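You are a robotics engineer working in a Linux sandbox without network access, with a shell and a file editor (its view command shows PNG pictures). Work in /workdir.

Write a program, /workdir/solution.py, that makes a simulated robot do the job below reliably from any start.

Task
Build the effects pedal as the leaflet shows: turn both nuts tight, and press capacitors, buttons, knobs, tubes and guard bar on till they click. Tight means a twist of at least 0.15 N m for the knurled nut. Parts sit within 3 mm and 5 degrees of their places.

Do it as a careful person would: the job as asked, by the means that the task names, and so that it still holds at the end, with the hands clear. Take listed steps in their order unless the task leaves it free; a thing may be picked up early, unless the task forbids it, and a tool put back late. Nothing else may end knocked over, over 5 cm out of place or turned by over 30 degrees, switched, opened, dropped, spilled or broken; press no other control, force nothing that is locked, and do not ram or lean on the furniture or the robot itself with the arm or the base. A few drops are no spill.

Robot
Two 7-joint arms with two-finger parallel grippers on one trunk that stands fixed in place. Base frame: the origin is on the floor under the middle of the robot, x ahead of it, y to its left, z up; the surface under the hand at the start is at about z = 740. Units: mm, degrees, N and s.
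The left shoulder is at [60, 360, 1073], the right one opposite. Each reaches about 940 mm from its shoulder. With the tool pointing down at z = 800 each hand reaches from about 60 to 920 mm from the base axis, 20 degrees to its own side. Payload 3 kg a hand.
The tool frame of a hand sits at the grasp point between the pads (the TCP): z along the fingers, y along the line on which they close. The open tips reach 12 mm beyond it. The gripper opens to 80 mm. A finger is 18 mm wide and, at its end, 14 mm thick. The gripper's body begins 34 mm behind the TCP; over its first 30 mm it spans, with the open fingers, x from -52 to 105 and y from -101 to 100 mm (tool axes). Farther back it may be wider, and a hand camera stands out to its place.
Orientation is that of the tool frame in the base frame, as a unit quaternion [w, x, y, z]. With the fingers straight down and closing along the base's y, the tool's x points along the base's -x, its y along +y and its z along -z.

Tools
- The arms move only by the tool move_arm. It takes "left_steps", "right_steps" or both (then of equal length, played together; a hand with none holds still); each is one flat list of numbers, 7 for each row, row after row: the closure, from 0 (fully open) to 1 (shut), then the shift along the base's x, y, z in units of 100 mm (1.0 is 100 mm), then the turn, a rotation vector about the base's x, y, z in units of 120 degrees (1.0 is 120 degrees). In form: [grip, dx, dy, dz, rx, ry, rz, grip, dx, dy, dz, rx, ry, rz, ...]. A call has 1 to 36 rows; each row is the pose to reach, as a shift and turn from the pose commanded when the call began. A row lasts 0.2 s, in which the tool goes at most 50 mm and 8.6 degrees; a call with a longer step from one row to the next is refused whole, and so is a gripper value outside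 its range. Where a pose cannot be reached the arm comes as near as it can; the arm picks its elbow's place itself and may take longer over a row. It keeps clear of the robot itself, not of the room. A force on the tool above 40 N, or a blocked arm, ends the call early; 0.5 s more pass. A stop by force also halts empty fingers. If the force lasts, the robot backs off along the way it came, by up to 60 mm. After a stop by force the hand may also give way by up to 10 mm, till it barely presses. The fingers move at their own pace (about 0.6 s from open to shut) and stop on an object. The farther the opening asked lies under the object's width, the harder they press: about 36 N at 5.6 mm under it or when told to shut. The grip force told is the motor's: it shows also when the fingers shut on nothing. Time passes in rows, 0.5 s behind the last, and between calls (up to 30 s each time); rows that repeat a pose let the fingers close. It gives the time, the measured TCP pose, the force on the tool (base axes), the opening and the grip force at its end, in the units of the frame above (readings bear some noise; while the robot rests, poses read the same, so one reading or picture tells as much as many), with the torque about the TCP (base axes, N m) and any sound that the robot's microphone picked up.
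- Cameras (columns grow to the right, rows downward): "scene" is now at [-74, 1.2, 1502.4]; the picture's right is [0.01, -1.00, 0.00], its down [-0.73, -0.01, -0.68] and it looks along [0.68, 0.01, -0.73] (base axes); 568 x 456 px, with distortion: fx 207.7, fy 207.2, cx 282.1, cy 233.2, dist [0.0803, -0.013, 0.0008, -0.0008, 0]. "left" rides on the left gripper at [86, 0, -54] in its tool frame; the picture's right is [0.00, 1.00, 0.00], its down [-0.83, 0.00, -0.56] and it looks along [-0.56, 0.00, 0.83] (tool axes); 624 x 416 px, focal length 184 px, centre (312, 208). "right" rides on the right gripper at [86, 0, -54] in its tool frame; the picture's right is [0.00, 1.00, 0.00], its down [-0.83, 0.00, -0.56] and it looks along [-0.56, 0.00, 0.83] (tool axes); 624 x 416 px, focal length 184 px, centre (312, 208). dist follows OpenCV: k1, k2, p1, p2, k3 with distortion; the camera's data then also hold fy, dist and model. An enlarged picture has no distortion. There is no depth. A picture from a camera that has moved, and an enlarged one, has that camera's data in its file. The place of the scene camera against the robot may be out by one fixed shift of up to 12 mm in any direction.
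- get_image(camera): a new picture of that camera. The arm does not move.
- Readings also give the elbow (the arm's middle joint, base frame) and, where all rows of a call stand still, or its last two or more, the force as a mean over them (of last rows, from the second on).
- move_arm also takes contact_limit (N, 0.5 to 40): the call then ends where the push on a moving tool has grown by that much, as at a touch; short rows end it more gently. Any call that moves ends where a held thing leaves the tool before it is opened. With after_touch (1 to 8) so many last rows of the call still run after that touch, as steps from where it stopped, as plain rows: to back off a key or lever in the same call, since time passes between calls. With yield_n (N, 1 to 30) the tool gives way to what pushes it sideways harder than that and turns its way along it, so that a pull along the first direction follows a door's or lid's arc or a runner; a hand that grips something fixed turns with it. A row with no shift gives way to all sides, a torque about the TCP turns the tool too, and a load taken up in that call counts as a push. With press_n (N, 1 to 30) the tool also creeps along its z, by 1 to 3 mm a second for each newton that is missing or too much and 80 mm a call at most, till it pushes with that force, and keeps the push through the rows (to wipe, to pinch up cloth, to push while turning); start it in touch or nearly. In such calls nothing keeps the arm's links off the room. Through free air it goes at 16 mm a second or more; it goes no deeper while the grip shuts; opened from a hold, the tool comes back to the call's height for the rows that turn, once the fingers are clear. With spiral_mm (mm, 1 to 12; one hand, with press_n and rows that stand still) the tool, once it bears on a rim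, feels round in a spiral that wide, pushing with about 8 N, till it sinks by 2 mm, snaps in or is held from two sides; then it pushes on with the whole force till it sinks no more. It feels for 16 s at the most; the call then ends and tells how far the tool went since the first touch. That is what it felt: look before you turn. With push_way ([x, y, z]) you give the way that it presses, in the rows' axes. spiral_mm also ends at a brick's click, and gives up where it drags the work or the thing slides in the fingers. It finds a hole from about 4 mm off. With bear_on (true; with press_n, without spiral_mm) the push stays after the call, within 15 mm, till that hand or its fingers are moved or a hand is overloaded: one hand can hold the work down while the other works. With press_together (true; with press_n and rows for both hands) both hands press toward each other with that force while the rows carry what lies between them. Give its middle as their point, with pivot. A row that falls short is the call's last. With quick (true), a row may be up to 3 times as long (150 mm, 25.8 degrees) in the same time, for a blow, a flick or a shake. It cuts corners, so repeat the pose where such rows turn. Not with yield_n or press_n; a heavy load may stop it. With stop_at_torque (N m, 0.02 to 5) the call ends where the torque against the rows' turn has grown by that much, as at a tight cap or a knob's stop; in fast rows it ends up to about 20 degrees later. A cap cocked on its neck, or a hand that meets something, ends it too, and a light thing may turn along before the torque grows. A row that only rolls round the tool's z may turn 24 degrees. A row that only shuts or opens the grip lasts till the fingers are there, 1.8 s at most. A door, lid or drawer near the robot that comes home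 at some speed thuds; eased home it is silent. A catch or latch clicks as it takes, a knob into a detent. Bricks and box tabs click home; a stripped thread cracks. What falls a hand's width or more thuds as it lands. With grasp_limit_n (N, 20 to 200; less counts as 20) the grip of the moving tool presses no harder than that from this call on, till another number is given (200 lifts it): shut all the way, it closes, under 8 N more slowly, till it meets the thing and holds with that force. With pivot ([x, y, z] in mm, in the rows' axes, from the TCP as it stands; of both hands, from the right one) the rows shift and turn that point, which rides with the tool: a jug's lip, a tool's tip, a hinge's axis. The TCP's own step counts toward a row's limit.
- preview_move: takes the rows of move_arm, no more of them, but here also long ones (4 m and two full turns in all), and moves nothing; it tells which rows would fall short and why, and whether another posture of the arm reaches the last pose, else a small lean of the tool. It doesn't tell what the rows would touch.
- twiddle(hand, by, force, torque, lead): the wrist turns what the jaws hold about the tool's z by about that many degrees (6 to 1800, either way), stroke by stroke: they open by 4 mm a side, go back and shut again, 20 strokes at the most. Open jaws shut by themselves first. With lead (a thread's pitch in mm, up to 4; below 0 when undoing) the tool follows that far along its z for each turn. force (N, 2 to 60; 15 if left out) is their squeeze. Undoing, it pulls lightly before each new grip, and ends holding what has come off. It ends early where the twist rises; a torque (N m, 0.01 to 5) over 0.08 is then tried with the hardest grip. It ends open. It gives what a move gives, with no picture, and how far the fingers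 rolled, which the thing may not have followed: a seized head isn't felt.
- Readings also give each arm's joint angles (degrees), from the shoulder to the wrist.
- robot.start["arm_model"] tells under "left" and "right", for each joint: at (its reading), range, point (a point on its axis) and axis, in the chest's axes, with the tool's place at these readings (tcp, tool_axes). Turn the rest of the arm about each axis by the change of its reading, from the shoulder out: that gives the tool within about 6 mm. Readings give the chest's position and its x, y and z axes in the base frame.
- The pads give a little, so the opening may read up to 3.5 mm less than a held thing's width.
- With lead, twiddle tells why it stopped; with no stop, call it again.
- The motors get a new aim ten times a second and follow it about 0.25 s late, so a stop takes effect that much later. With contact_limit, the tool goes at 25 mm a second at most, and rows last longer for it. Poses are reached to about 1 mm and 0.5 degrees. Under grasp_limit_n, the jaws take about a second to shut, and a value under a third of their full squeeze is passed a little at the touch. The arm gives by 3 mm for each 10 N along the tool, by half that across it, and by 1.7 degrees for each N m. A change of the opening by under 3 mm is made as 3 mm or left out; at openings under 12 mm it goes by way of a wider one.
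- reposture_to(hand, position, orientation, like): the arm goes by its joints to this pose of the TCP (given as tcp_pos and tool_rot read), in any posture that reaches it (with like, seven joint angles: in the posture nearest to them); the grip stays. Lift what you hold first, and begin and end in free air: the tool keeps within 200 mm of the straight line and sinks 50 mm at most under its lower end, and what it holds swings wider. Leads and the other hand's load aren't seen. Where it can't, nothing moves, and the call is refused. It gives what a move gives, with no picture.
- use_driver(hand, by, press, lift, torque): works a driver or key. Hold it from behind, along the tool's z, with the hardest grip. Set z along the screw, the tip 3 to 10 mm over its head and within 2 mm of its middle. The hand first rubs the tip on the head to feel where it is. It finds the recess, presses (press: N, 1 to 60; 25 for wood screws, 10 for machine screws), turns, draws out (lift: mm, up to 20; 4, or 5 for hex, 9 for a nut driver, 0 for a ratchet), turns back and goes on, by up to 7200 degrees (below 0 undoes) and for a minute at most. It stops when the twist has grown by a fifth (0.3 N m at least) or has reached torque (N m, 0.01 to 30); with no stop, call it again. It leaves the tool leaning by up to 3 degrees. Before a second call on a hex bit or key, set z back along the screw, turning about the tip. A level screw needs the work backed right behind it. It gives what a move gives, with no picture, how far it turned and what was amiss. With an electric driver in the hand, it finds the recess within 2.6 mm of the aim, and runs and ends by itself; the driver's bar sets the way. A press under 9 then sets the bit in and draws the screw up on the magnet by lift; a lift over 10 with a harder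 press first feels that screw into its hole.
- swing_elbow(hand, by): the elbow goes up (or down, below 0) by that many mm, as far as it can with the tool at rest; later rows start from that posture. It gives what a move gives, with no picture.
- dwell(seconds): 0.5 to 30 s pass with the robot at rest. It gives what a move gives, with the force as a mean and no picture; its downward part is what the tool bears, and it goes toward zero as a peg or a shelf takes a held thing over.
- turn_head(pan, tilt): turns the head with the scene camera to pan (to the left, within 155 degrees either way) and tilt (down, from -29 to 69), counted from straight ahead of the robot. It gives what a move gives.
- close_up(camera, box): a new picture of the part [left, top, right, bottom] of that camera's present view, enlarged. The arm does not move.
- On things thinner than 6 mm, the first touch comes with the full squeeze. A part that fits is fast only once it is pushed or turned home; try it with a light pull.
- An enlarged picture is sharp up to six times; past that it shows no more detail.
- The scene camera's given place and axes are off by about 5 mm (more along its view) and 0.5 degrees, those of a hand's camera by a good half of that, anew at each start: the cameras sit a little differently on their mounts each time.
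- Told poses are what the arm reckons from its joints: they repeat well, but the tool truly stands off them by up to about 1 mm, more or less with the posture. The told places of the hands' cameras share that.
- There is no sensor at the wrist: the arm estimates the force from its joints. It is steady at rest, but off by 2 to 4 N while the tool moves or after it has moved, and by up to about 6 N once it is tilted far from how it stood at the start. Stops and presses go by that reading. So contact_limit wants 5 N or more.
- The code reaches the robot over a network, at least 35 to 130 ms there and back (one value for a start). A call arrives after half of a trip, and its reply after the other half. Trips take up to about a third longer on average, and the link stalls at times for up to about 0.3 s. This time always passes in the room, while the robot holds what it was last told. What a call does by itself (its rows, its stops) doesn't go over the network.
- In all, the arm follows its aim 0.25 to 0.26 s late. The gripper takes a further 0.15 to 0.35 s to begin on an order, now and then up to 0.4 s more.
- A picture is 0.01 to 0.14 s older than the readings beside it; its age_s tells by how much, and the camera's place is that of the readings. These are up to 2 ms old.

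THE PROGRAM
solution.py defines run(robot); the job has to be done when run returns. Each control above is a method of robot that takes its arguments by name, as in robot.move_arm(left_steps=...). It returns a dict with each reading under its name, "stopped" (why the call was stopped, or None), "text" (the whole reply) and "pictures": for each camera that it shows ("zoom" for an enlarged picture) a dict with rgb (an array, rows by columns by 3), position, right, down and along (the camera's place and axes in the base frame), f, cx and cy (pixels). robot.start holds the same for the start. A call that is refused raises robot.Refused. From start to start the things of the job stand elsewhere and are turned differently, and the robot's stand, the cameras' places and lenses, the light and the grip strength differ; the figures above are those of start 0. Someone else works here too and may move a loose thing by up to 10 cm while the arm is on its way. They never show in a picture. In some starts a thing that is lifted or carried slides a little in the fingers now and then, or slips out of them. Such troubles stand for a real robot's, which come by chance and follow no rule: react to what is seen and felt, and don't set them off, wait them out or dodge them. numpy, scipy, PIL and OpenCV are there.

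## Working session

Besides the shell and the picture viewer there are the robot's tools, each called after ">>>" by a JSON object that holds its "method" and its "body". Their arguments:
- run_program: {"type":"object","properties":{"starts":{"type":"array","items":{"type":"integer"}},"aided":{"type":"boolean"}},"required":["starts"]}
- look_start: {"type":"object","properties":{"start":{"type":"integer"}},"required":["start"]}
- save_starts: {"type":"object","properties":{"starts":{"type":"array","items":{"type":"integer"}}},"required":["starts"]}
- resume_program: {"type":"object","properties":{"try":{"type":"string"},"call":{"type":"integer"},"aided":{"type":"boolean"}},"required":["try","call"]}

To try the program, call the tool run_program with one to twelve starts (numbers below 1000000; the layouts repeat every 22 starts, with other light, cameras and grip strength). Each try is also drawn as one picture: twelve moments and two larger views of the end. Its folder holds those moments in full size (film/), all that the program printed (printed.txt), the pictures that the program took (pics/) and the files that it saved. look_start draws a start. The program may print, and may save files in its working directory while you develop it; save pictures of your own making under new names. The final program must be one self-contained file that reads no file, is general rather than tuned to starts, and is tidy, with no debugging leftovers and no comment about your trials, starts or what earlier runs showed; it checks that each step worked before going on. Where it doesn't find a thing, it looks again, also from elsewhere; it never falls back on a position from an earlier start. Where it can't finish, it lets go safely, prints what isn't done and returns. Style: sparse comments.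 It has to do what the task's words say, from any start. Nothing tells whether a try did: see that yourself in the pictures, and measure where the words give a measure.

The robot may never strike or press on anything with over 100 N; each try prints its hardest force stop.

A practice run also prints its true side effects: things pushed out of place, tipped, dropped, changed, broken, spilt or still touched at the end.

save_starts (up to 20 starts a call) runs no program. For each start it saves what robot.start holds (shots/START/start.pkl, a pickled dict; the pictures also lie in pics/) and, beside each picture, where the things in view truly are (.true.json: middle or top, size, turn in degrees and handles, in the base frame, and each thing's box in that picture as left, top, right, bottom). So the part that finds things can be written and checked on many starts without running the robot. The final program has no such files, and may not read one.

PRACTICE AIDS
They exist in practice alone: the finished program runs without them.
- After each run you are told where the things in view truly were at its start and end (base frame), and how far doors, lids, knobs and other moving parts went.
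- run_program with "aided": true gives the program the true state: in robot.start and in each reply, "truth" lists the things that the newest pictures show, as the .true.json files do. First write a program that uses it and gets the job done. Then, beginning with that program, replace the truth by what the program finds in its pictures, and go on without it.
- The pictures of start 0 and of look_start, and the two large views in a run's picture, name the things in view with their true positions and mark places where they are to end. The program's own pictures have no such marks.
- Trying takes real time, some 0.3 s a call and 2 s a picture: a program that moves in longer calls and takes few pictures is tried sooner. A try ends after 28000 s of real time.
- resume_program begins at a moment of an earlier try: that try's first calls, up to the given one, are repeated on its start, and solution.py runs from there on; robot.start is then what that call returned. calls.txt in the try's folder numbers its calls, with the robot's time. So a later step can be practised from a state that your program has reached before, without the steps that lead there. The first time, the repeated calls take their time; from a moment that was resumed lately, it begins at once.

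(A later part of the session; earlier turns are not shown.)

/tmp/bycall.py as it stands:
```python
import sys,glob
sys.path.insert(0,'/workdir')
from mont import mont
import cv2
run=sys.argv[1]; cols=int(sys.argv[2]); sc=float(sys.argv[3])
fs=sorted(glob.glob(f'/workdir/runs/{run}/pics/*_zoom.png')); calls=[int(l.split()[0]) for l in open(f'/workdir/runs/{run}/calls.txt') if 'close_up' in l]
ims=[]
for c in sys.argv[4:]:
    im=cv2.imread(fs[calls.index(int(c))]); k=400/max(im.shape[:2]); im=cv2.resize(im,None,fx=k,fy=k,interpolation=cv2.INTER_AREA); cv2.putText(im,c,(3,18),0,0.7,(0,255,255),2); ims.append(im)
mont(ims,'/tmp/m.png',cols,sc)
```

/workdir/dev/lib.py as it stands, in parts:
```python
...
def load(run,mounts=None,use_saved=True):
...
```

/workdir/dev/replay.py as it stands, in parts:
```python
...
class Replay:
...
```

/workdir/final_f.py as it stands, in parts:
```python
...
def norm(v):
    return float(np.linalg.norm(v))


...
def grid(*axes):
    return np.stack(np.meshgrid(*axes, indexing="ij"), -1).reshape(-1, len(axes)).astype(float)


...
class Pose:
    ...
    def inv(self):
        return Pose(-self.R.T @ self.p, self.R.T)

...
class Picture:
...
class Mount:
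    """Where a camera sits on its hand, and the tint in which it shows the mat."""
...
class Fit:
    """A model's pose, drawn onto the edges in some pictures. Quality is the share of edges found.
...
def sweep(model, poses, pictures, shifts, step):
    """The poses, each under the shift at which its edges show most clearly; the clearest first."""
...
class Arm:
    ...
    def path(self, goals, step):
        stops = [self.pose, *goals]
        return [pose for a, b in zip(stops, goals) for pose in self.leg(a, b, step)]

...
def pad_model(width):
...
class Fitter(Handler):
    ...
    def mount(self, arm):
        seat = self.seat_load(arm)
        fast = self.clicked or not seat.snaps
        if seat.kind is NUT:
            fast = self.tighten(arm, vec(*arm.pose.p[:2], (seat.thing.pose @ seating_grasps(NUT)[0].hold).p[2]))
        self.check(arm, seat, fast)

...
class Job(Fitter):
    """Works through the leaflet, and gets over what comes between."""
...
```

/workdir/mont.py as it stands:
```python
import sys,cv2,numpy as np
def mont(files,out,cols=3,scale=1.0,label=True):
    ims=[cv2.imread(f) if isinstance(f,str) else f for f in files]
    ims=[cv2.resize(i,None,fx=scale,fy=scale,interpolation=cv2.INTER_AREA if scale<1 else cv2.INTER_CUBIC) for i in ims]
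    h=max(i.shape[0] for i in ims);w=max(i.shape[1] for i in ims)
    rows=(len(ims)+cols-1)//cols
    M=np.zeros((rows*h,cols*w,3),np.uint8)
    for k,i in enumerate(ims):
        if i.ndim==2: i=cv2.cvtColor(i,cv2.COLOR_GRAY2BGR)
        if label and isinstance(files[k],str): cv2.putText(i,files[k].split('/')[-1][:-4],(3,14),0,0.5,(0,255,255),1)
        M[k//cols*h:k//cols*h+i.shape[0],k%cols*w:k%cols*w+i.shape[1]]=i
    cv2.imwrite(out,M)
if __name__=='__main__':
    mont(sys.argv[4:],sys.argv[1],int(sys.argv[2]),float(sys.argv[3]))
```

View /tmp/m.png

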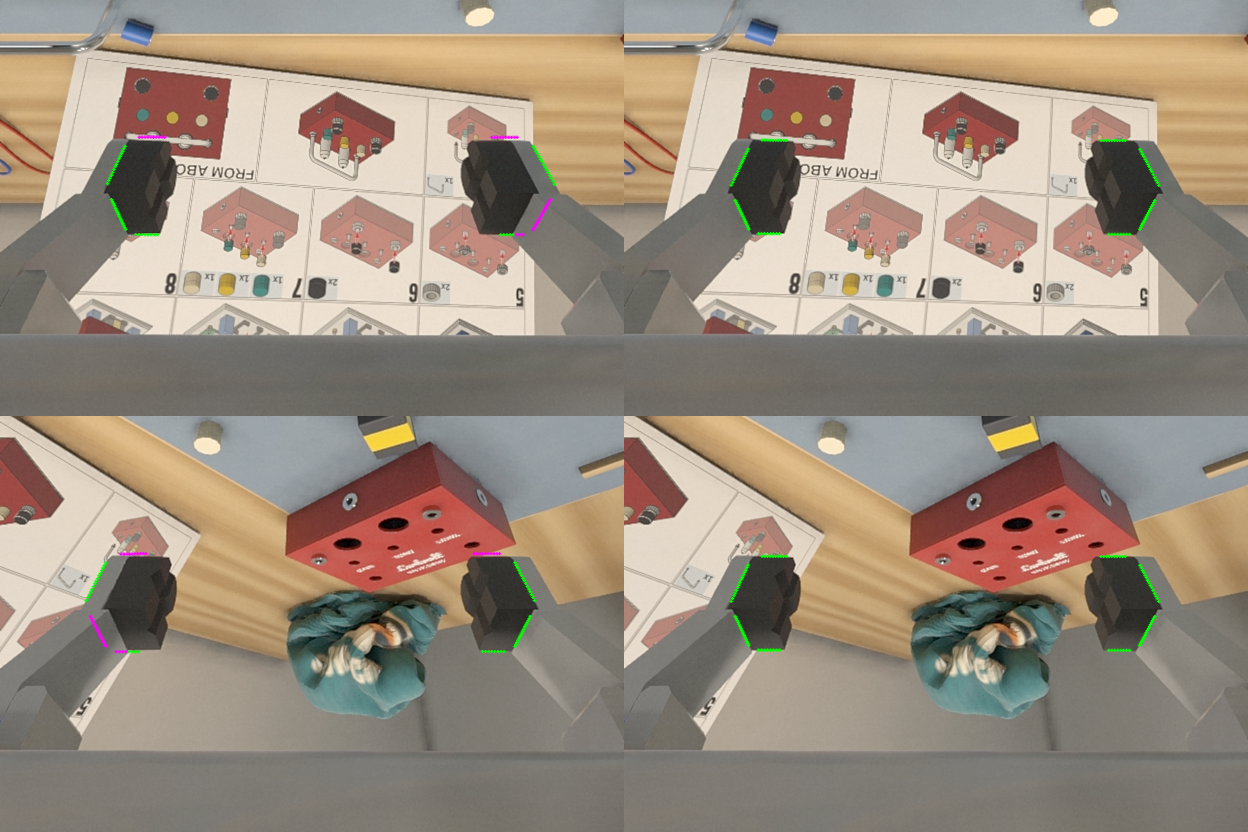

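```bash
cd /workdir/dev; cat > r18.py <<'E'
from replay import *
import sys, time
from multiprocessing import Pool
def one(run):
    out=[]
    try:
        r=Replay(run,0)
        for h in ('left','right'):
            j=json.load(open(f'/workdir/runs/{run}/pics/000_{h}.json'))
        job=Job(r)
        # first close-ups after the two finding ones
        for k in range(2,8):
            f=r.fs[k]; j=json.load(open(f[:-3]+'json'))
            if not 400<j['f']<520: continue
            j['rgb']=np.array(Image.open(f).convert('RGB'))
            cam=r.cam(j); tool=cam@r.mount['left'].inv
            p=Picture(j,Mount(r.mount['left']),tool,()); model=pad_model(80)
            res=[]
            for R in (8,17.5):
                steps=np.arange(-R,R+.1,1.25)
                fit=Fit(model,sweep(model,[tool],[p],grid(steps,steps,steps),1.25)[0],[p],(4,4,4,.2,.2,.2),(1.5,1,.6,.5))
                res.append((fit.quality,(tool.inv@fit.pose).p))
            out.append((run,k,res))
    except Exception as e: print(run,repr(e))
    return out
runs=[os.path.basename(d) for d in sorted(glob.glob('/workdir/runs/0[34]*_start*')) if os.path.exists(d+'/pics/000_left.json')]
with Pool(6) as P: R=sum(P.map(one,runs),[])
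print(len(R))
for run,k,(a,b) in R:
    if norm(a[1]-b[1])>0.3 or b[0]<0.9: print(run,k,round(a[0],2),a[1],round(b[0],2),b[1])
A=np.array([b[1] for _,_,(a,b) in R if b[0]>.9]); print(A.mean(0),A.std(0),A.min(0),A.max(0))
E
grep -o '"f": [0-9.]*' ../runs/043_start164/pics/0{09,10,14,16}_zoom.json; timeout 120 python r18.py
```

```text
../runs/043_start164/pics/009_zoom.json:"f": 428.8
../runs/043_start164/pics/010_zoom.json:"f": 184.2
../runs/043_start164/pics/014_zoom.json:"f": 404.6
../runs/043_start164/pics/016_zoom.json:"f": 404.6
371
031_start44 3 0.0 [ 8.02 -8.    7.98] 0.0 [ 17.54 -17.5   17.46]
031_start44 6 0.0 [ 8.03 -8.01  7.96] 0.0 [ 17.58 -17.51  17.41]
031_start44 7 0.0 [ 8.04 -8.    7.96] 0.0 [ 17.58 -17.51  17.42]
031_start45 5 0.0 [ 8.06 -7.98  7.97] 0.0 [ 17.62 -17.45  17.43]
031_start45 6 0.0 [ 8.03 -7.96  8.01] 0.0 [ 17.57 -17.41  17.52]
031_start45 7 0.0 [ 8.03 -7.96  8.01] 0.0 [ 17.57 -17.41  17.52]
031_start47 5 0.0 [ 8.04 -7.98  7.98] 0.0 [ 17.58 -17.46  17.46]
031_start47 6 0.0 [ 8.11 -7.93  7.96] 0.0 [ 17.74 -17.34  17.41]
031_start47 7 0.0 [ 8.11 -7.93  7.96] 0.0 [ 17.74 -17.34  17.41]
031_start48 3 0.0 [ 8.04 -7.97  7.99] 0.0 [ 17.58 -17.43  17.49]
031_start48 6 0.0 [ 7.99 -8.01  8.  ] 0.0 [ 17.47 -17.52  17.51]
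031_start48 7 0.0 [ 7.99 -8.01  8.  ] 0.0 [ 17.48 -17.51  17.51]
031_start51 6 0.0 [ 7.99 -7.96  8.04] 0.0 [ 17.49 -17.42  17.59]
031_start51 7 0.0 [ 8.   -7.96  8.04] 0.0 [ 17.49 -17.41  17.6 ]
031_start52 5 0.0 [ 8.03 -7.97  8.  ] 0.0 [ 17.57 -17.43  17.5 ]
031_start52 6 0.0 [ 8.04 -7.97  8.  ] 0.0 [ 17.58 -17.42  17.49]
031_start52 7 0.0 [ 8.04 -7.97  8.  ] 0.0 [ 17.58 -17.43  17.49]
032_start100 6 0.0 [ 8.09 -7.96  7.94] 0.0 [ 17.71 -17.42  17.37]
032_start100 7 0.0 [ 8.09 -7.96  7.94] 0.0 [ 17.71 -17.41  17.38]
032_start101 6 0.0 [ 8.01 -8.01  7.98] 0.0 [ 17.52 -17.53  17.45]
032_start101 7 0.0 [ 8.01 -8.01  7.98] 0.0 [ 17.52 -17.53  17.46]
032_start103 7 0.0 [ 8.04 -7.97  7.98] 0.0 [ 17.59 -17.44  17.47]
032_start104 6 0.0 [ 8.02 -8.01  7.97] 0.0 [ 17.55 -17.52  17.42]
032_start104 7 0.0 [ 8.02 -8.01  7.96] 0.0 [ 17.55 -17.52  17.42]
032_start105 6 0.0 [ 8.08 -7.97  7.95] 0.0 [ 17.66 -17.44  17.39]
032_start105 7 0.0 [ 8.08 -7.97  7.95] 0.0 [ 17.67 -17.44  17.39]
032_start107 6 0.0 [ 8.05 -7.9   8.05] 0.0 [ 17.62 -17.28  17.61]
032_start107 7 0.0 [ 8.05 -7.9   8.05] 0.0 [ 17.62 -17.27  17.61]
032_start108 5 0.0 [ 8.01 -7.98  8.01] 0.0 [ 17.53 -17.45  17.52]
032_start108 6 0.0 [ 8.05 -7.95  7.99] 0.0 [ 17.62 -17.39  17.49]
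032_start108 7 0.0 [ 8.05 -7.95  8.  ] 0.0 [ 17.62 -17.39  17.49]
032_start109 3 0.0 [ 8.04 -7.97  7.99] 0.0 [ 17.58 -17.44  17.48]
032_start109 6 0.0 [ 8.03 -7.97  8.  ] 0.0 [ 17.57 -17.44  17.49]
032_start109 7 0.0 [ 8.04 -7.97  8.  ] 0.0 [ 17.58 -17.43  17.49]
032_start110 3 0.0 [ 8.05 -7.95  8.  ] 0.0 [ 17.61 -17.4   17.49]
032_start110 6 0.0 [ 8.05 -7.98  7.97] 0.0 [ 17.61 -17.45  17.44]
032_start110 7 0.0 [ 8.05 -7.98  7.97] 0.0 [ 17.61 -17.45  17.44]
032_start111 5 0.0 [ 8.03 -7.97  8.01] 0.0 [ 17.55 -17.43  17.51]
032_start111 6 0.0 [ 8.06 -7.96  7.97] 0.0 [ 17.64 -17.42  17.44]
032_start111 7 0.0 [ 8.07 -7.96  7.97] 0.0 [ 17.64 -17.41  17.44]
032_start97 6 0.0 [ 8.07 -7.95  7.98] 0.0 [ 17.66 -17.39  17.45]
032_start97 7 0.0 [ 8.07 -7.95  7.98] 0.0 [ 17.65 -17.39  17.46]
032_start99 6 0.0 [ 8.07 -7.94  8.  ] 0.0 [ 17.64 -17.36  17.49]
032_start99 7 0.0 [ 8.07 -7.93  8.  ] 0.0 [ 17.65 -17.36  17.5 ]
033_start112 3 0.0 [ 8.05 -7.98  7.98] 0.0 [ 17.61 -17.45  17.45]
033_start112 6 0.0 [ 8.05 -7.97  7.98] 0.0 [ 17.61 -17.44  17.45]
033_start112 7 0.0 [ 8.05 -7.97  7.98] 0.0 [ 17.61 -17.43  17.45]
033_start113 5 0.0 [ 8.02 -7.96  8.02] 0.0 [ 17.55 -17.4   17.55]
033_start113 6 0.0 [ 8.04 -7.96  8.  ] 0.0 [ 17.59 -17.4   17.51]
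033_start113 7 0.0 [ 8.04 -7.95  8.01] 0.0 [ 17.59 -17.4   17.51]
033_start114 3 0.0 [ 8.01 -8.04  7.95] 0.0 [ 17.53 -17.58  17.39]
033_start114 6 0.0 [ 8.02 -7.98  8.01] 0.0 [ 17.53 -17.45  17.52]
033_start114 7 0.0 [ 8.02 -7.98  8.01] 0.0 [ 17.54 -17.45  17.52]
033_start115 6 0.0 [ 8.06 -7.97  7.97] 0.0 [ 17.64 -17.44  17.42]
033_start115 7 0.0 [ 8.06 -7.97  7.97] 0.0 [ 17.64 -17.44  17.43]
033_start116 6 0.0 [ 8.   -7.94  8.06] 0.0 [ 17.51 -17.37  17.62]
033_start116 7 0.0 [ 8.01 -7.94  8.06] 0.0 [ 17.51 -17.37  17.62]
033_start117 4 0.88 [ 2.38 -3.26  2.08] 0.88 [ 2.38 -3.26  2.07]
033_start117 6 0.0 [ 8.08 -7.91  8.  ] 0.0 [ 17.68 -17.31  17.5 ]
033_start117 7 0.0 [ 8.08 -7.91  8.  ] 0.0 [ 17.68 -17.31  17.5 ]
033_start118 5 0.0 [ 8.05 -7.95  8.  ] 0.0 [ 17.61 -17.4   17.49]
033_start118 6 0.0 [ 8.01 -7.99  8.  ] 0.0 [ 17.51 -17.48  17.51]
033_start118 7 0.0 [ 8.01 -7.99  8.01] 0.0 [ 17.51 -17.47  17.51]
033_start119 6 0.0 [ 8.02 -7.95  8.03] 0.0 [ 17.55 -17.38  17.57]
033_start119 7 0.0 [ 8.02 -7.95  8.03] 0.0 [ 17.54 -17.38  17.57]
033_start120 5 0.0 [ 9.78 -8.01  5.67] 0.0 [ 21.4  -17.52  12.39]
033_start120 6 0.0 [ 8.01 -7.95  8.04] 0.0 [ 17.52 -17.39  17.59]
033_start120 7 0.0 [ 8.01 -7.95  8.04] 0.0 [ 17.53 -17.38  17.59]
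033_start121 6 0.0 [ 8.03 -8.    7.97] 0.0 [ 17.56 -17.5   17.44]
033_start121 7 0.0 [ 8.03 -8.    7.97] 0.0 [ 17.56 -17.49  17.44]
033_start122 6 0.0 [ 8.08 -7.93  7.99] 0.0 [ 17.68 -17.34  17.47]
033_start122 7 0.0 [ 8.08 -7.93  7.99] 0.0 [ 17.68 -17.34  17.47]
033_start123 6 0.0 [ 8.07 -7.95  7.97] 0.0 [ 17.66 -17.4   17.44]
033_start123 7 0.0 [ 8.07 -7.95  7.97] 0.0 [ 17.66 -17.4   17.44]
034_start10 5 0.0 [ 9.8  -7.99  5.67] 0.0 [ 21.44 -17.47  12.41]
034_start10 6 0.0 [ 8.03 -7.93  8.04] 0.0 [ 17.57 -17.35  17.58]
034_start10 7 0.0 [ 8.03 -7.93  8.04] 0.0 [ 17.57 -17.35  17.58]
034_start14 6 0.0 [ 8.01 -8.04  7.95] 0.0 [ 17.52 -17.59  17.39]
034_start14 7 0.0 [ 8.01 -8.04  7.95] 0.0 [ 17.52 -17.58  17.4 ]
034_start18 6 0.0 [ 7.99 -7.93  8.07] 0.0 [ 17.49 -17.35  17.66]
034_start18 7 0.0 [ 8.   -7.93  8.07] 0.0 [ 17.49 -17.35  17.66]
034_start19 6 0.0 [ 8.09 -7.95  7.96] 0.0 [ 17.7  -17.39  17.4 ]
034_start19 7 0.0 [ 8.09 -7.95  7.96] 0.0 [ 17.7  -17.39  17.41]
034_start5 6 0.0 [ 8.04 -7.91  8.04] 0.0 [ 17.6 -17.3  17.6]
034_start5 7 0.0 [ 8.05 -7.91  8.04] 0.0 [ 17.61 -17.29  17.6 ]
034_start9 6 0.0 [ 8.02 -7.94  8.04] 0.0 [ 17.54 -17.38  17.58]
034_start9 7 0.0 [ 8.02 -7.94  8.04] 0.0 [ 17.54 -17.37  17.59]
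035_start101 6 0.0 [ 8.02 -7.98  8.01] 0.0 [ 17.53 -17.45  17.52]
035_start101 7 0.0 [ 8.01 -7.98  8.01] 0.0 [ 17.53 -17.45  17.52]
035_start115 6 0.0 [ 8.04 -7.98  7.97] 0.0 [ 17.59 -17.46  17.44]
035_start115 7 0.0 [ 8.04 -7.98  7.98] 0.0 [ 17.59 -17.46  17.45]
035_start124 6 0.0 [ 8.03 -7.96  8.01] 0.0 [ 17.56 -17.42  17.52]
035_start124 7 0.0 [ 8.03 -7.96  8.01] 0.0 [ 17.56 -17.42  17.53]
035_start125 6 0.0 [ 8.05 -7.94  8.  ] 0.0 [ 17.62 -17.38  17.5 ]
035_start125 7 0.0 [ 8.06 -7.94  8.  ] 0.0 [ 17.62 -17.37  17.51]
035_start126 6 0.0 [ 8.05 -7.98  7.98] 0.0 [ 17.6  -17.45  17.45]
035_start126 7 0.0 [ 8.05 -7.98  7.98] 0.0 [ 17.6  -17.45  17.45]
035_start127 6 0.0 [ 8.07 -7.93  8.  ] 0.0 [ 17.64 -17.34  17.51]
035_start127 7 0.0 [ 8.07 -7.93  8.  ] 0.0 [ 17.65 -17.34  17.51]
035_start128 6 0.0 [ 8.04 -7.99  7.98] 0.0 [ 17.58 -17.47  17.45]
035_start128 7 0.0 [ 8.04 -7.99  7.98] 0.0 [ 17.58 -17.47  17.45]
035_start129 6 0.0 [ 8.04 -7.95  8.02] 0.0 [ 17.58 -17.38  17.54]
035_start129 7 0.0 [ 8.04 -7.94  8.02] 0.0 [ 17.58 -17.38  17.54]
035_start130 5 0.0 [ 8.05 -7.96  7.99] 0.0 [ 17.6  -17.42  17.47]
035_start130 6 0.0 [ 8.02 -7.98  8.01] 0.0 [ 17.53 -17.45  17.52]
035_start130 7 0.0 [ 8.02 -7.97  8.01] 0.0 [ 17.54 -17.44  17.52]
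035_start131 3 0.0 [ 8.01 -8.04  7.95] 0.0 [ 17.51 -17.59  17.39]
035_start131 6 0.0 [ 8.04 -7.97  7.99] 0.0 [ 17.58 -17.44  17.48]
035_start131 7 0.0 [ 8.04 -7.97  7.99] 0.0 [ 17.59 -17.43  17.49]
035_start132 3 0.0 [ 8.05 -7.98  7.98] 0.0 [ 17.6  -17.45  17.45]
035_start132 6 0.0 [ 8.04 -7.98  7.98] 0.0 [ 17.59 -17.45  17.45]
035_start132 7 0.0 [ 8.04 -7.98  7.98] 0.0 [ 17.59 -17.45  17.46]
035_start133 5 0.0 [ 8.02 -8.    7.98] 0.0 [ 17.54 -17.51  17.45]
035_start133 6 0.0 [ 8.01 -7.98  8.01] 0.0 [ 17.52 -17.46  17.52]
035_start133 7 0.0 [ 8.01 -7.98  8.01] 0.0 [ 17.52 -17.46  17.52]
037_start126 6 0.0 [ 8.02 -7.98  8.  ] 0.0 [ 17.54 -17.46  17.5 ]
037_start126 7 0.0 [ 8.02 -7.98  8.  ] 0.0 [ 17.54 -17.45  17.5 ]
037_start131 3 0.0 [ 8.02 -8.03  7.94] 0.0 [ 17.55 -17.57  17.38]
037_start131 6 0.0 [ 8.03 -8.03  7.94] 0.0 [ 17.56 -17.57  17.37]
037_start131 7 0.0 [ 8.03 -8.03  7.94] 0.0 [ 17.56 -17.57  17.37]
037_start134 3 0.0 [ 8.05 -7.95  8.  ] 0.0 [ 17.61 -17.39  17.5 ]
037_start134 6 0.0 [ 8.05 -7.96  7.99] 0.0 [ 17.62 -17.4   17.48]
037_start134 7 0.0 [ 8.05 -7.95  7.99] 0.0 [ 17.62 -17.4   17.48]
037_start135 5 0.0 [ 8.03 -8.05  7.92] 0.0 [ 17.56 -17.61  17.33]
037_start135 6 0.0 [ 8.04 -7.99  7.97] 0.0 [ 17.58 -17.48  17.45]
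037_start135 7 0.0 [ 8.04 -7.99  7.98] 0.0 [ 17.58 -17.47  17.45]
037_start136 3 0.0 [ 8.05 -7.96  7.99] 0.0 [ 17.61 -17.42  17.47]
037_start136 6 0.0 [ 8.05 -7.97  7.98] 0.0 [ 17.61 -17.43  17.46]
037_start136 7 0.0 [ 8.05 -7.97  7.98] 0.0 [ 17.61 -17.43  17.46]
037_start137 6 0.0 [ 8.07 -7.96  7.97] 0.0 [ 17.64 -17.42  17.43]
037_start137 7 0.0 [ 8.07 -7.96  7.97] 0.0 [ 17.66 -17.41  17.43]
037_start138 6 0.0 [ 8.03 -7.98  7.99] 0.0 [ 17.56 -17.45  17.49]
037_start138 7 0.0 [ 8.03 -7.97  8.  ] 0.0 [ 17.57 -17.44  17.49]
037_start139 6 0.0 [ 8.02 -7.92  8.06] 0.0 [ 17.54 -17.33  17.63]
037_start139 7 0.0 [ 8.02 -7.92  8.06] 0.0 [ 17.55 -17.32  17.63]
037_start140 5 0.0 [ 8.03 -7.99  7.98] 0.0 [ 17.57 -17.47  17.46]
037_start140 6 0.0 [ 8.05 -7.95  7.99] 0.0 [ 17.62 -17.4   17.48]
037_start140 7 0.0 [ 8.05 -7.95  7.99] 0.0 [ 17.62 -17.4   17.48]
037_start141 6 0.0 [ 8.04 -7.95  8.01] 0.0 [ 17.58 -17.4   17.52]
037_start141 7 0.0 [ 8.03 -7.95  8.01] 0.0 [ 17.58 -17.39  17.53]
037_start142 5 0.0 [ 9.83 -8.01  5.58] 0.0 [ 21.51 -17.52  12.21]
037_start142 6 0.0 [ 8.05 -7.98  7.97] 0.0 [ 17.61 -17.46  17.43]
037_start142 7 0.0 [ 8.05 -7.98  7.97] 0.0 [ 17.61 -17.46  17.43]
037_start143 6 0.0 [ 8.03 -7.99  7.98] 0.0 [ 17.57 -17.47  17.45]
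037_start143 7 0.0 [ 8.03 -7.99  7.98] 0.0 [ 17.58 -17.47  17.45]
039_start137 6 0.0 [ 8.   -7.99  8.01] 0.0 [ 17.5  -17.48  17.51]
039_start137 7 0.0 [ 8.   -7.99  8.01] 0.0 [ 17.51 -17.48  17.51]
039_start144 6 0.0 [ 8.04 -8.    7.96] 0.0 [ 17.59 -17.5   17.4 ]
039_start144 7 0.0 [ 8.04 -8.    7.96] 0.0 [ 17.59 -17.5   17.41]
039_start145 6 0.0 [ 8.04 -7.98  7.98] 0.0 [ 17.58 -17.46  17.46]
039_start145 7 0.0 [ 8.04 -7.98  7.98] 0.0 [ 17.59 -17.46  17.46]
039_start146 6 0.0 [ 8.07 -7.94  7.99] 0.0 [ 17.65 -17.36  17.48]
039_start146 7 0.0 [ 8.07 -7.93  7.99] 0.0 [ 17.66 -17.36  17.48]
039_start147 6 0.0 [ 8.06 -7.98  7.96] 0.0 [ 17.63 -17.46  17.41]
039_start147 7 0.0 [ 8.06 -7.98  7.96] 0.0 [ 17.64 -17.45  17.41]
039_start148 6 0.0 [ 8.05 -7.98  7.97] 0.0 [ 17.61 -17.46  17.42]
039_start148 7 0.0 [ 8.05 -7.98  7.97] 0.0 [ 17.62 -17.46  17.42]
039_start149 6 0.0 [ 8.05 -7.95  8.  ] 0.0 [ 17.61 -17.39  17.5 ]
039_start149 7 0.0 [ 8.05 -7.95  8.  ] 0.0 [ 17.61 -17.39  17.5 ]
039_start150 6 0.0 [ 8. -8.  8.] 0.0 [ 17.5 -17.5  17.5]
039_start150 7 0.0 [ 8.01 -8.    8.  ] 0.0 [ 17.51 -17.49  17.5 ]
039_start151 6 0.0 [ 8.   -8.02  7.99] 0.0 [ 17.49 -17.53  17.47]
039_start151 7 0.0 [ 8.   -8.01  7.99] 0.0 [ 17.5  -17.53  17.47]
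039_start152 5 0.0 [ 8.03 -7.96  8.01] 0.0 [ 17.57 -17.41  17.52]
039_start152 6 0.0 [ 8.04 -7.96  8.  ] 0.0 [ 17.59 -17.42  17.5 ]
039_start152 7 0.0 [ 8.04 -7.96  8.  ] 0.0 [ 17.59 -17.41  17.5 ]
039_start153 3 0.0 [ 8.04 -7.99  7.97] 0.0 [ 17.59 -17.47  17.43]
039_start153 6 0.0 [ 8. -8.  8.] 0.0 [ 17.51 -17.5   17.49]
039_start153 7 0.0 [ 8. -8.  8.] 0.0 [ 17.51 -17.49  17.5 ]
039_start154 3 0.0 [ 7.97 -8.    8.02] 0.0 [ 17.44 -17.51  17.55]
039_start154 6 0.0 [ 7.99 -7.99  8.02] 0.0 [ 17.48 -17.48  17.54]
039_start154 7 0.0 [ 8.   -7.99  8.02] 0.0 [ 17.49 -17.47  17.54]
043_start154 3 0.0 [ 7.98 -8.    8.02] 0.0 [ 17.46 -17.49  17.54]
043_start154 6 0.0 [ 8.04 -7.95  8.01] 0.0 [ 17.6  -17.38  17.52]
043_start154 7 0.0 [ 8.05 -7.94  8.01] 0.0 [ 17.6  -17.37  17.52]
043_start155 5 0.0 [ 8.04 -7.99  7.97] 0.0 [ 17.58 -17.48  17.44]
043_start155 6 0.0 [ 8.08 -7.93  7.99] 0.0 [ 17.67 -17.35  17.48]
043_start155 7 0.0 [ 8.08 -7.93  7.99] 0.0 [ 17.67 -17.34  17.48]
043_start156 3 0.0 [ 8.04 -7.96  8.  ] 0.0 [ 17.58 -17.42  17.49]
043_start156 6 0.0 [ 8.04 -7.97  7.99] 0.0 [ 17.58 -17.43  17.49]
043_start156 7 0.0 [ 8.04 -7.96  8.  ] 0.0 [ 17.59 -17.42  17.49]
043_start157 5 0.0 [ 8.05 -7.94  8.  ] 0.0 [ 17.62 -17.37  17.51]
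043_start157 6 0.0 [ 8.07 -7.94  7.99] 0.0 [ 17.65 -17.36  17.48]
043_start157 7 0.0 [ 8.07 -7.94  7.99] 0.0 [ 17.65 -17.36  17.48]
043_start158 3 0.0 [ 8.04 -7.97  7.99] 0.0 [ 17.59 -17.44  17.47]
043_start158 6 0.0 [ 8.04 -7.98  7.99] 0.0 [ 17.58 -17.45  17.47]
043_start158 7 0.0 [ 8.04 -7.97  7.99] 0.0 [ 17.59 -17.44  17.47]
043_start159 6 0.0 [ 8.03 -7.97  8.  ] 0.0 [ 17.56 -17.44  17.5 ]
043_start159 7 0.0 [ 8.03 -7.97  8.  ] 0.0 [ 17.56 -17.44  17.5 ]
043_start160 6 0.0 [ 8.06 -7.99  7.94] 0.0 [ 17.63 -17.49  17.38]
043_start160 7 0.0 [ 8.04 -7.99  7.97] 0.0 [ 17.59 -17.49  17.42]
043_start161 6 0.0 [ 8.04 -7.96  8.  ] 0.0 [ 17.59 -17.41  17.5 ]
043_start161 7 0.0 [ 8.04 -7.95  8.  ] 0.0 [ 17.6 -17.4  17.5]
043_start162 5 0.0 [ 8.03 -7.99  7.98] 0.0 [ 17.57 -17.48  17.45]
043_start162 6 0.0 [ 8.05 -7.98  7.96] 0.0 [ 17.61 -17.47  17.42]
043_start162 7 0.0 [ 8.05 -7.98  7.97] 0.0 [ 17.62 -17.46  17.42]
043_start163 6 0.0 [ 7.99 -8.    8.01] 0.0 [ 17.48 -17.51  17.52]
043_start163 7 0.0 [ 7.99 -8.    8.01] 0.0 [ 17.47 -17.51  17.52]
043_start165 6 0.0 [ 8.03 -7.99  7.98] 0.0 [ 17.56 -17.49  17.45]
043_start165 7 0.0 [ 8.03 -7.99  7.98] 0.0 [ 17.57 -17.48  17.45]
[ 0.5  -0.36  0.59] [2.7  1.67 3.35] [-7.14 -4.96 -7.73] [7.01 3.07 9.35]
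```

```bash
cd /workdir; cat runs/043_start165/printed.txt; grep close_up runs/043_start165/calls.txt | awk '{print $1}' | head -60 | tr '\n' ' '; python /tmp/bycall.py 043_start165 3 1.3 28 30 67 70 73 75; cat src/35_parts*
```

```text
Setback: the circuit board slipped out of the right hand.
Setback: the circuit board is not where it was seen.
Setback: no circuit board is to be found.
Setback: no circuit board is to be found.
Stopped: no circuit board is to be found.
Not done: circuit board, transformer, capacitor, capacitor, cover, nut, nut, button, button, cream knob, yellow knob, teal knob, tube, tube, guard bar
3 4 7 8 11 12 15 16 17 18 19 22 23 24 25 26 28 30 41 44 45 46 47 50 51 52 53 56 57 58 59 62 63 64 65 67 70 73 75 79 80 81 82 85 86 87 88 91 92 93 94 97 98 99 100 102 104 107 108 109 

# ---------------------------------------------------------------- the parts
# Pedal frame: x from the switches toward the tubes, z up from the underside of the base.

SIDES = (-1, 1)
SWITCHES = [(-36, 52 * s) for s in SIDES]


def wooden(tint):
    return like(tint, 0.32, -0.45, 0.2)


def metallic(tint):
    return np.maximum(like(tint, 0.12, -0.09, 0.1), ramp(abs(tint[..., 2]), 0.2, 0.4) * like(tint, 0.1, -0.08, 0.22))


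class Kind(Model):
    """A sort of part. The cue rates tints for it and is high at its spots, over a patch of the given radius.
    Rests are the attitudes in which it can lie, each with the height of its origin. Other things can lie on its deck."""

    def __init__(self, name, solids, edges, cue, spots, patch, size, rests, glass=False, deck=None):
        super().__init__(solids, edges, glass)
        self.name, self.cue, self.spots, self.patch = name, cue, vec(*spots), patch
        self.size, self.rests, self.big, self.deck = size, rests, size > 50, deck
        self.points, self.round = np.concatenate([solid.points for solid in solids]), False

    def distance(self, P):
        return np.min([solid.distance(P) for solid in self.solids], 0)


def yawed(height, step, span=360, R=np.eye(3)):
    return [(turn(Z, yaw) @ R, height) for yaw in np.arange(0, span, step)]


def round_kind(name, r, half, edges, cue, spots, patch, solids=None):
    rests = [(np.eye(3), half)] + yawed(r, 12, 360 if solids else 180, turn(Y, 90))
    kind = Kind(name, solids or [Post(r, (-half, half))], edges, cue, spots, patch, np.hypot(r, half), rests, bool(solids))
    kind.round, kind.radius, kind.half = True, r, half
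    return kind


def plain_kind(name, r, half, bevel, tone, cue):
    post = Post(r - 0.1, (bevel - half, half - bevel))
    spots = [0.8 * r * heading(a) + s * half * Z for a in range(0, 360, 60) for s in (-0.7, 0, 0.5)]
    kind = round_kind(name, r, half, lambda eye: [post_outline(post, eye, tone)], cue, spots, r - 1.5)
    kind.opaque = []
    return kind


def base_kind():
    slabs = [Box((-62, 62), (-80, 80), (0, 5)), Box((-59, 59), (-77, 77), (0, 12))]
    bodies = [Box((x - 9.8, x + 9.8), (y - 9.7, y + 9.7), (12, 45)) for x, y in SWITCHES]
    stems = [Post(r, z, at) for at in SWITCHES for r, z in ((6, (45, 59)), (4, (59, 68)))]
    bracket = [Box((-52.5, -15.5), (20.7 * s, 23.5 * s), (12, 18.5)) for s in SIDES]
    bracket += [Box((-34 + 15.7 * t, -34 + 18.5 * t), (10.1 * s, 23.5 * s), (12, 18.5)) for s in SIDES for t in SIDES]
    standoffs = [Post(4, (12, 17), (x, 62.5 * s)) for x in (4, 48) for s in SIDES]
    pins = [Post(2, (17, 26), (4, 62.5 * s)) for s in SIDES]

    def edges(eye):
        return ([frame((-62, 62), (-80, 80), 4.8, LIGHT, 4)] + [box_outline(b, eye, BLUE) for b in bodies]
                + [box_outline(b, eye, DARK) for b in bracket] + [limbs(p, eye, ANY) for p in stems]
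                + [post_outline(p, eye, YELLOW, 12) for p in standoffs])

    return Kind("base", slabs + bodies + stems + bracket + standoffs + pins, edges,
                lambda t: np.maximum(like(t, 0.12, -0.09, 0.12), ramp(t[..., 2], 0.2, 0.4)),
                grid((-8, 8), (-30, 0, 30), [12]), 65, 120, yawed(0, 5), deck=slabs[1])


def board_kind():
    plate = Box((-28, 28), (-68, 68), (0, 2))
    sockets = [Post(11, (2, 22), (14, 24 * s)) for s in SIDES]
    pots, bushes, shafts = ([Post(r, z, (-19, y)) for y in (-44, 0, 44)]
                            for r, z in ((8, (2, 14)), (4.4, (14, 31)), (3, (31, 42.5))))
    rings = [Post(9.6, (2, 7), (14, 53 * s)) for s in SIDES]

    def edges(eye):
        return ([box_outline(plate, eye, GREEN)] + [post_outline(p, eye, ANY) for p in sockets + pots]
                + [post_outline(p, eye, ANY, 12) for p in shafts] + [limbs(p, eye, YELLOW) for p in bushes]
                + [rim(7.1, 22, DARK, p.at) for p in sockets] + [post_outline(p, eye, -GREEN) for p in rings]
                + [rim(2.7, 2, -GREEN, (-22, 62.5 * s), 12) for s in SIDES])

    return Kind("circuit board", [plate] + sockets + pots + bushes + shafts + rings, edges,
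                lambda t: ramp(-t[..., 1], 0.1, 0.22) * ramp(-t[..., 0], -0.08, 0.04),
                grid([-3], (-60, -22, 0, 22, 60), [2]), 55, 80, yawed(4, 6), deck=plate)


def cover_kind():
    shell = Box((-62, 62), (-80, 80), (0, 41.5))
    bushes = [Post(7, (41.5, 46.5), (40, 58 * s)) for s in SIDES]
    holes = [rim(6.8, 41.5, -RED, at) for at in SWITCHES] + [rim(5.4, 41.5, -RED, (7, y), 16) for y in (-44, 0, 44)]
    holes += [rim(12.4, 41.5, -RED, (40, 24 * s), 36) for s in SIDES]
    holes += [rim(r, 46.5, tone, p.at, n) for p in bushes for r, tone, n in ((7, -RED, 20), (3.5, DARK, 12))]
    return Kind("cover", [shell] + bushes, lambda eye: [box_outline(shell, eye, RED, 4)] + holes,
                lambda t: ramp(t[..., 0], 0.55, 0.8), grid((-20, 20), (-70, -20, 20, 70), [41.5]), 70, 110, yawed(0, 5),
                deck=shell)


def stand_kind():
    posts = [Post(10.75, (0, 10.5), (0, 58 * s)) for s in SIDES]
    spots = [vec(*p.at, 10.5) + 8 * heading(a) for p in posts for a in range(0, 360, 60)]
    return Kind("stand", posts, lambda eye: [post_outline(p, eye, YELLOW) for p in posts], wooden, spots, 9, 70,
                yawed(0, 4, 180))


def bar_kind():
    half = vec((0, 46, 19), (0, 54.5, 15.5), (0, 58, 7), (0, 58, -29))
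    corners = np.vstack([half[::-1] * vec(1, -1, 1), half])
    rods = [Placed(Post(2.8, (0, norm(b - a))), Pose(a, swing(Z, b - a))) for a, b in zip(corners, corners[1:])]
    collars, tips = ([Post(r, z, (0, 58 * s)) for s in SIDES] for r, z in ((5, (-32, -29)), (2.5, (-39, -32))))
    solids = [Placed(Post(4, (-52, 52)), Pose(19 * Z, turn(X, 90)))] + [Post(4, (-40, 19), post.at) for post in collars]

    def edges(eye):
        return ([moved(limbs(rod.solid, rod.pose.inv @ eye, LIGHT), rod.pose) for rod in rods]
                + [post_outline(post, eye, LIGHT, 16) for post in collars + tips])

    spots = np.vstack([grid([0], range(-40, 41, 10), [19]), grid([0], (-58, 58), range(-30, 11, 10))])
    kind = Kind("guard bar", solids, edges, metallic, spots, 22, 74, yawed(4.5, 6, 360, turn(Y, 90)))
    kind.opaque, kind.chrome = rods + collars + tips, True
    return kind


def leaflet_kind():
    up = turn(Y, 28) @ Z
    edges = [line(-211 * Y, 211 * Y, -up, -YELLOW, 8)]
    edges += [line(211 * s * Y, 211 * s * Y + 250 * up, s * Y, LIGHT, 8) for s in SIDES]
    board = Placed(Box((-2, 60), (-213, 213), (-3, 320)), Pose(R=turn(Y, 28)))
    return Kind("leaflet", [board], lambda eye: edges, None, [], 0, 400, yawed(0, 4, 49, turn(Z, -24)), True)


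def transformer_kind():
    """A dark block. Yellow tape runs over its top and down two sides."""
    block = Box((-15, 15), (-20, 20), (-12, 12))
    core, tape = Box((-14.75, 14.75), (-19.8, 19.8), (-11.7, 11.6)), Box((-15.1, 15.1), (-20, 20), (-10, 12.1))
    corners = vec((-15.1, -10), (-15.1, 12.1), (15.1, 12.1), (15.1, -10))
    band = [line((a[0], 8.76 * s, a[1]), (b[0], 8.76 * s, b[1]), s * Y, YELLOW, 2)
            for a, b in zip(corners, corners[1:]) for s in SIDES]
    band += [line((15.1 * s, -8, -10), (15.1 * s, 8, -10), -Z, YELLOW, 2) for s in SIDES]

    def edges(eye):
        dark, yellow = box_outline(core, eye, DARK, 2), box_outline(tape, eye, YELLOW, 2)
        return [dark[~taped(dark[:, 0])], yellow[taped(yellow[:, 0])]] + band

    def attitudes(angles):
        return [rest for axis in (X, Y) for a in angles for R in [turn(axis, a)]
                for rest in yawed(abs(R[2]) @ block.hi, 12, 360, R)]

    spots = grid((-15, -8, 0, 8, 15), (-20, -14, -4, 4, 14, 20), (-12, -6, 0, 6, 12))
    kind = Kind("transformer", [block], edges, lambda t: ramp(-t[..., 1], 0.6, 0.9), spots[(abs(spots) == block.hi).sum(1) == 1],
                9, 28, yawed(12, 9, 180) + yawed(12, 9, 180, turn(X, 180)) + attitudes([90]))
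    kind.opaque, kind.leans = [core], attitudes((22, 45, 68, 112, 135, 158))
    return kind


def taped(P):
    return (abs(P[:, 1]) < 9) & (P[:, 2] > -9)


def nut_kind():
    def edges(eye):
        face = 5 if eye[2] > 0 else -5
        side = post_outline(Post(11.6, (-5, 5)), eye, ANY, 16)
        return [rim(11.6, face, ANY, n=32), rim(6.86, face, ANY), side[side[:, 0, 2] != face]]

    def cue(t):
        return np.maximum(like(t, 0.12, -0.09, 0.1), ramp(t[..., 2], 0.2, 0.4) * like(t, 0.12, -0.09, 0.2))

    kind = round_kind("nut", 12, 5, edges, cue, [9.3 * heading(a) + 5 * Z for a in range(0, 360, 45)], 11)
    kind.opaque = []
    return kind


def tube_kind():
    def edges(eye):
        discs = [arc(8.85, 12.8 * end + 0.6 * s, eye, s * Z, LIGHT) for end in SIDES for s in SIDES]
        return discs + [limbs(Post(10.6, (-15, 17)), eye, ANY, 2.5), limbs(Post(6.9, (-9, 10)), eye, DARK, 2.5),
                        limbs(Post(6.4, (-23, -19.6)), eye, DARK, 1), arc(6.4, -22.4, eye, -Z, DARK),
                        arc(10.3, 17.8, eye, -Z, ANY), arc(8, 25.4, eye, Z, ANY)]

    solids = [Post(6.5, (-27, -17)), Post(10.3, (-17, 19)), Post(7, (19, 31))]
    return round_kind("tube", 10.3, 27, edges, lambda t: ramp(-t[..., 2], 0, 0.25) * like(t, 0.12, -0.1, 0.25),
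                      grid([0], [0], (-7, -2, 3, 8)), 9, solids)


def pad_model(width):
    edges = []
    for s in SIDES:
        def y(v):
            return s * (width / 2 + v)

        edges += [line((PAD, y(9.32), -5), (PAD, y(9.32), 6), s * Y, DARK, 0.7),
                  line((-7, y(8.55), -6.4), (6, y(8.55), -6.4), s * Y, DARK, 0.8),
                  line((7.1, y(1), 9.85), (7.1, y(8), 9.85), Z, DARK, 0.7),
                  line((-PAD, y(1), -6.45), (-PAD, y(7), -6.45), -X, DARK, 0.7)]
    return Model([], lambda eye: edges)


BASE, BOARD, COVER, STAND, BAR = base_kind(), board_kind(), cover_kind(), stand_kind(), bar_kind()
LEAFLET, TRANSFORMER, NUT, TUBE = leaflet_kind(), transformer_kind(), nut_kind(), tube_kind()
CAPACITOR = plain_kind("capacitor", 7, 10, 0.1, BLUE, lambda t: ramp(t[..., 1] - t[..., 0], 0.2, 0.45) * ramp(t[..., 1], 0, 0.15))
BUTTON = plain_kind("button", 11.5, 7.5, 0.25, DARK, lambda t: ramp(-t[..., 2], 0.2, 0.45) * like(t, 0.12, -0.1, 0.3))
CREAM_KNOB = plain_kind("cream knob", 9.5, 8.5, 0.5, ANY, lambda t: like(t, 0.17, -0.26, 0.13) * ramp(t[..., 2], -0.4, 0))
YELLOW_KNOB = plain_kind("yellow knob", 9.5, 8.5, 0.5, YELLOW, lambda t: ramp(-t[..., 1], 0.6, 0.9))
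TEAL_KNOB = plain_kind("teal knob", 9.5, 8.5, 0.5, TEAL, lambda t: ramp(-t[..., 0], 0.1, 0.3) * like(t, t[..., 0], -0.1, 0.3))
```

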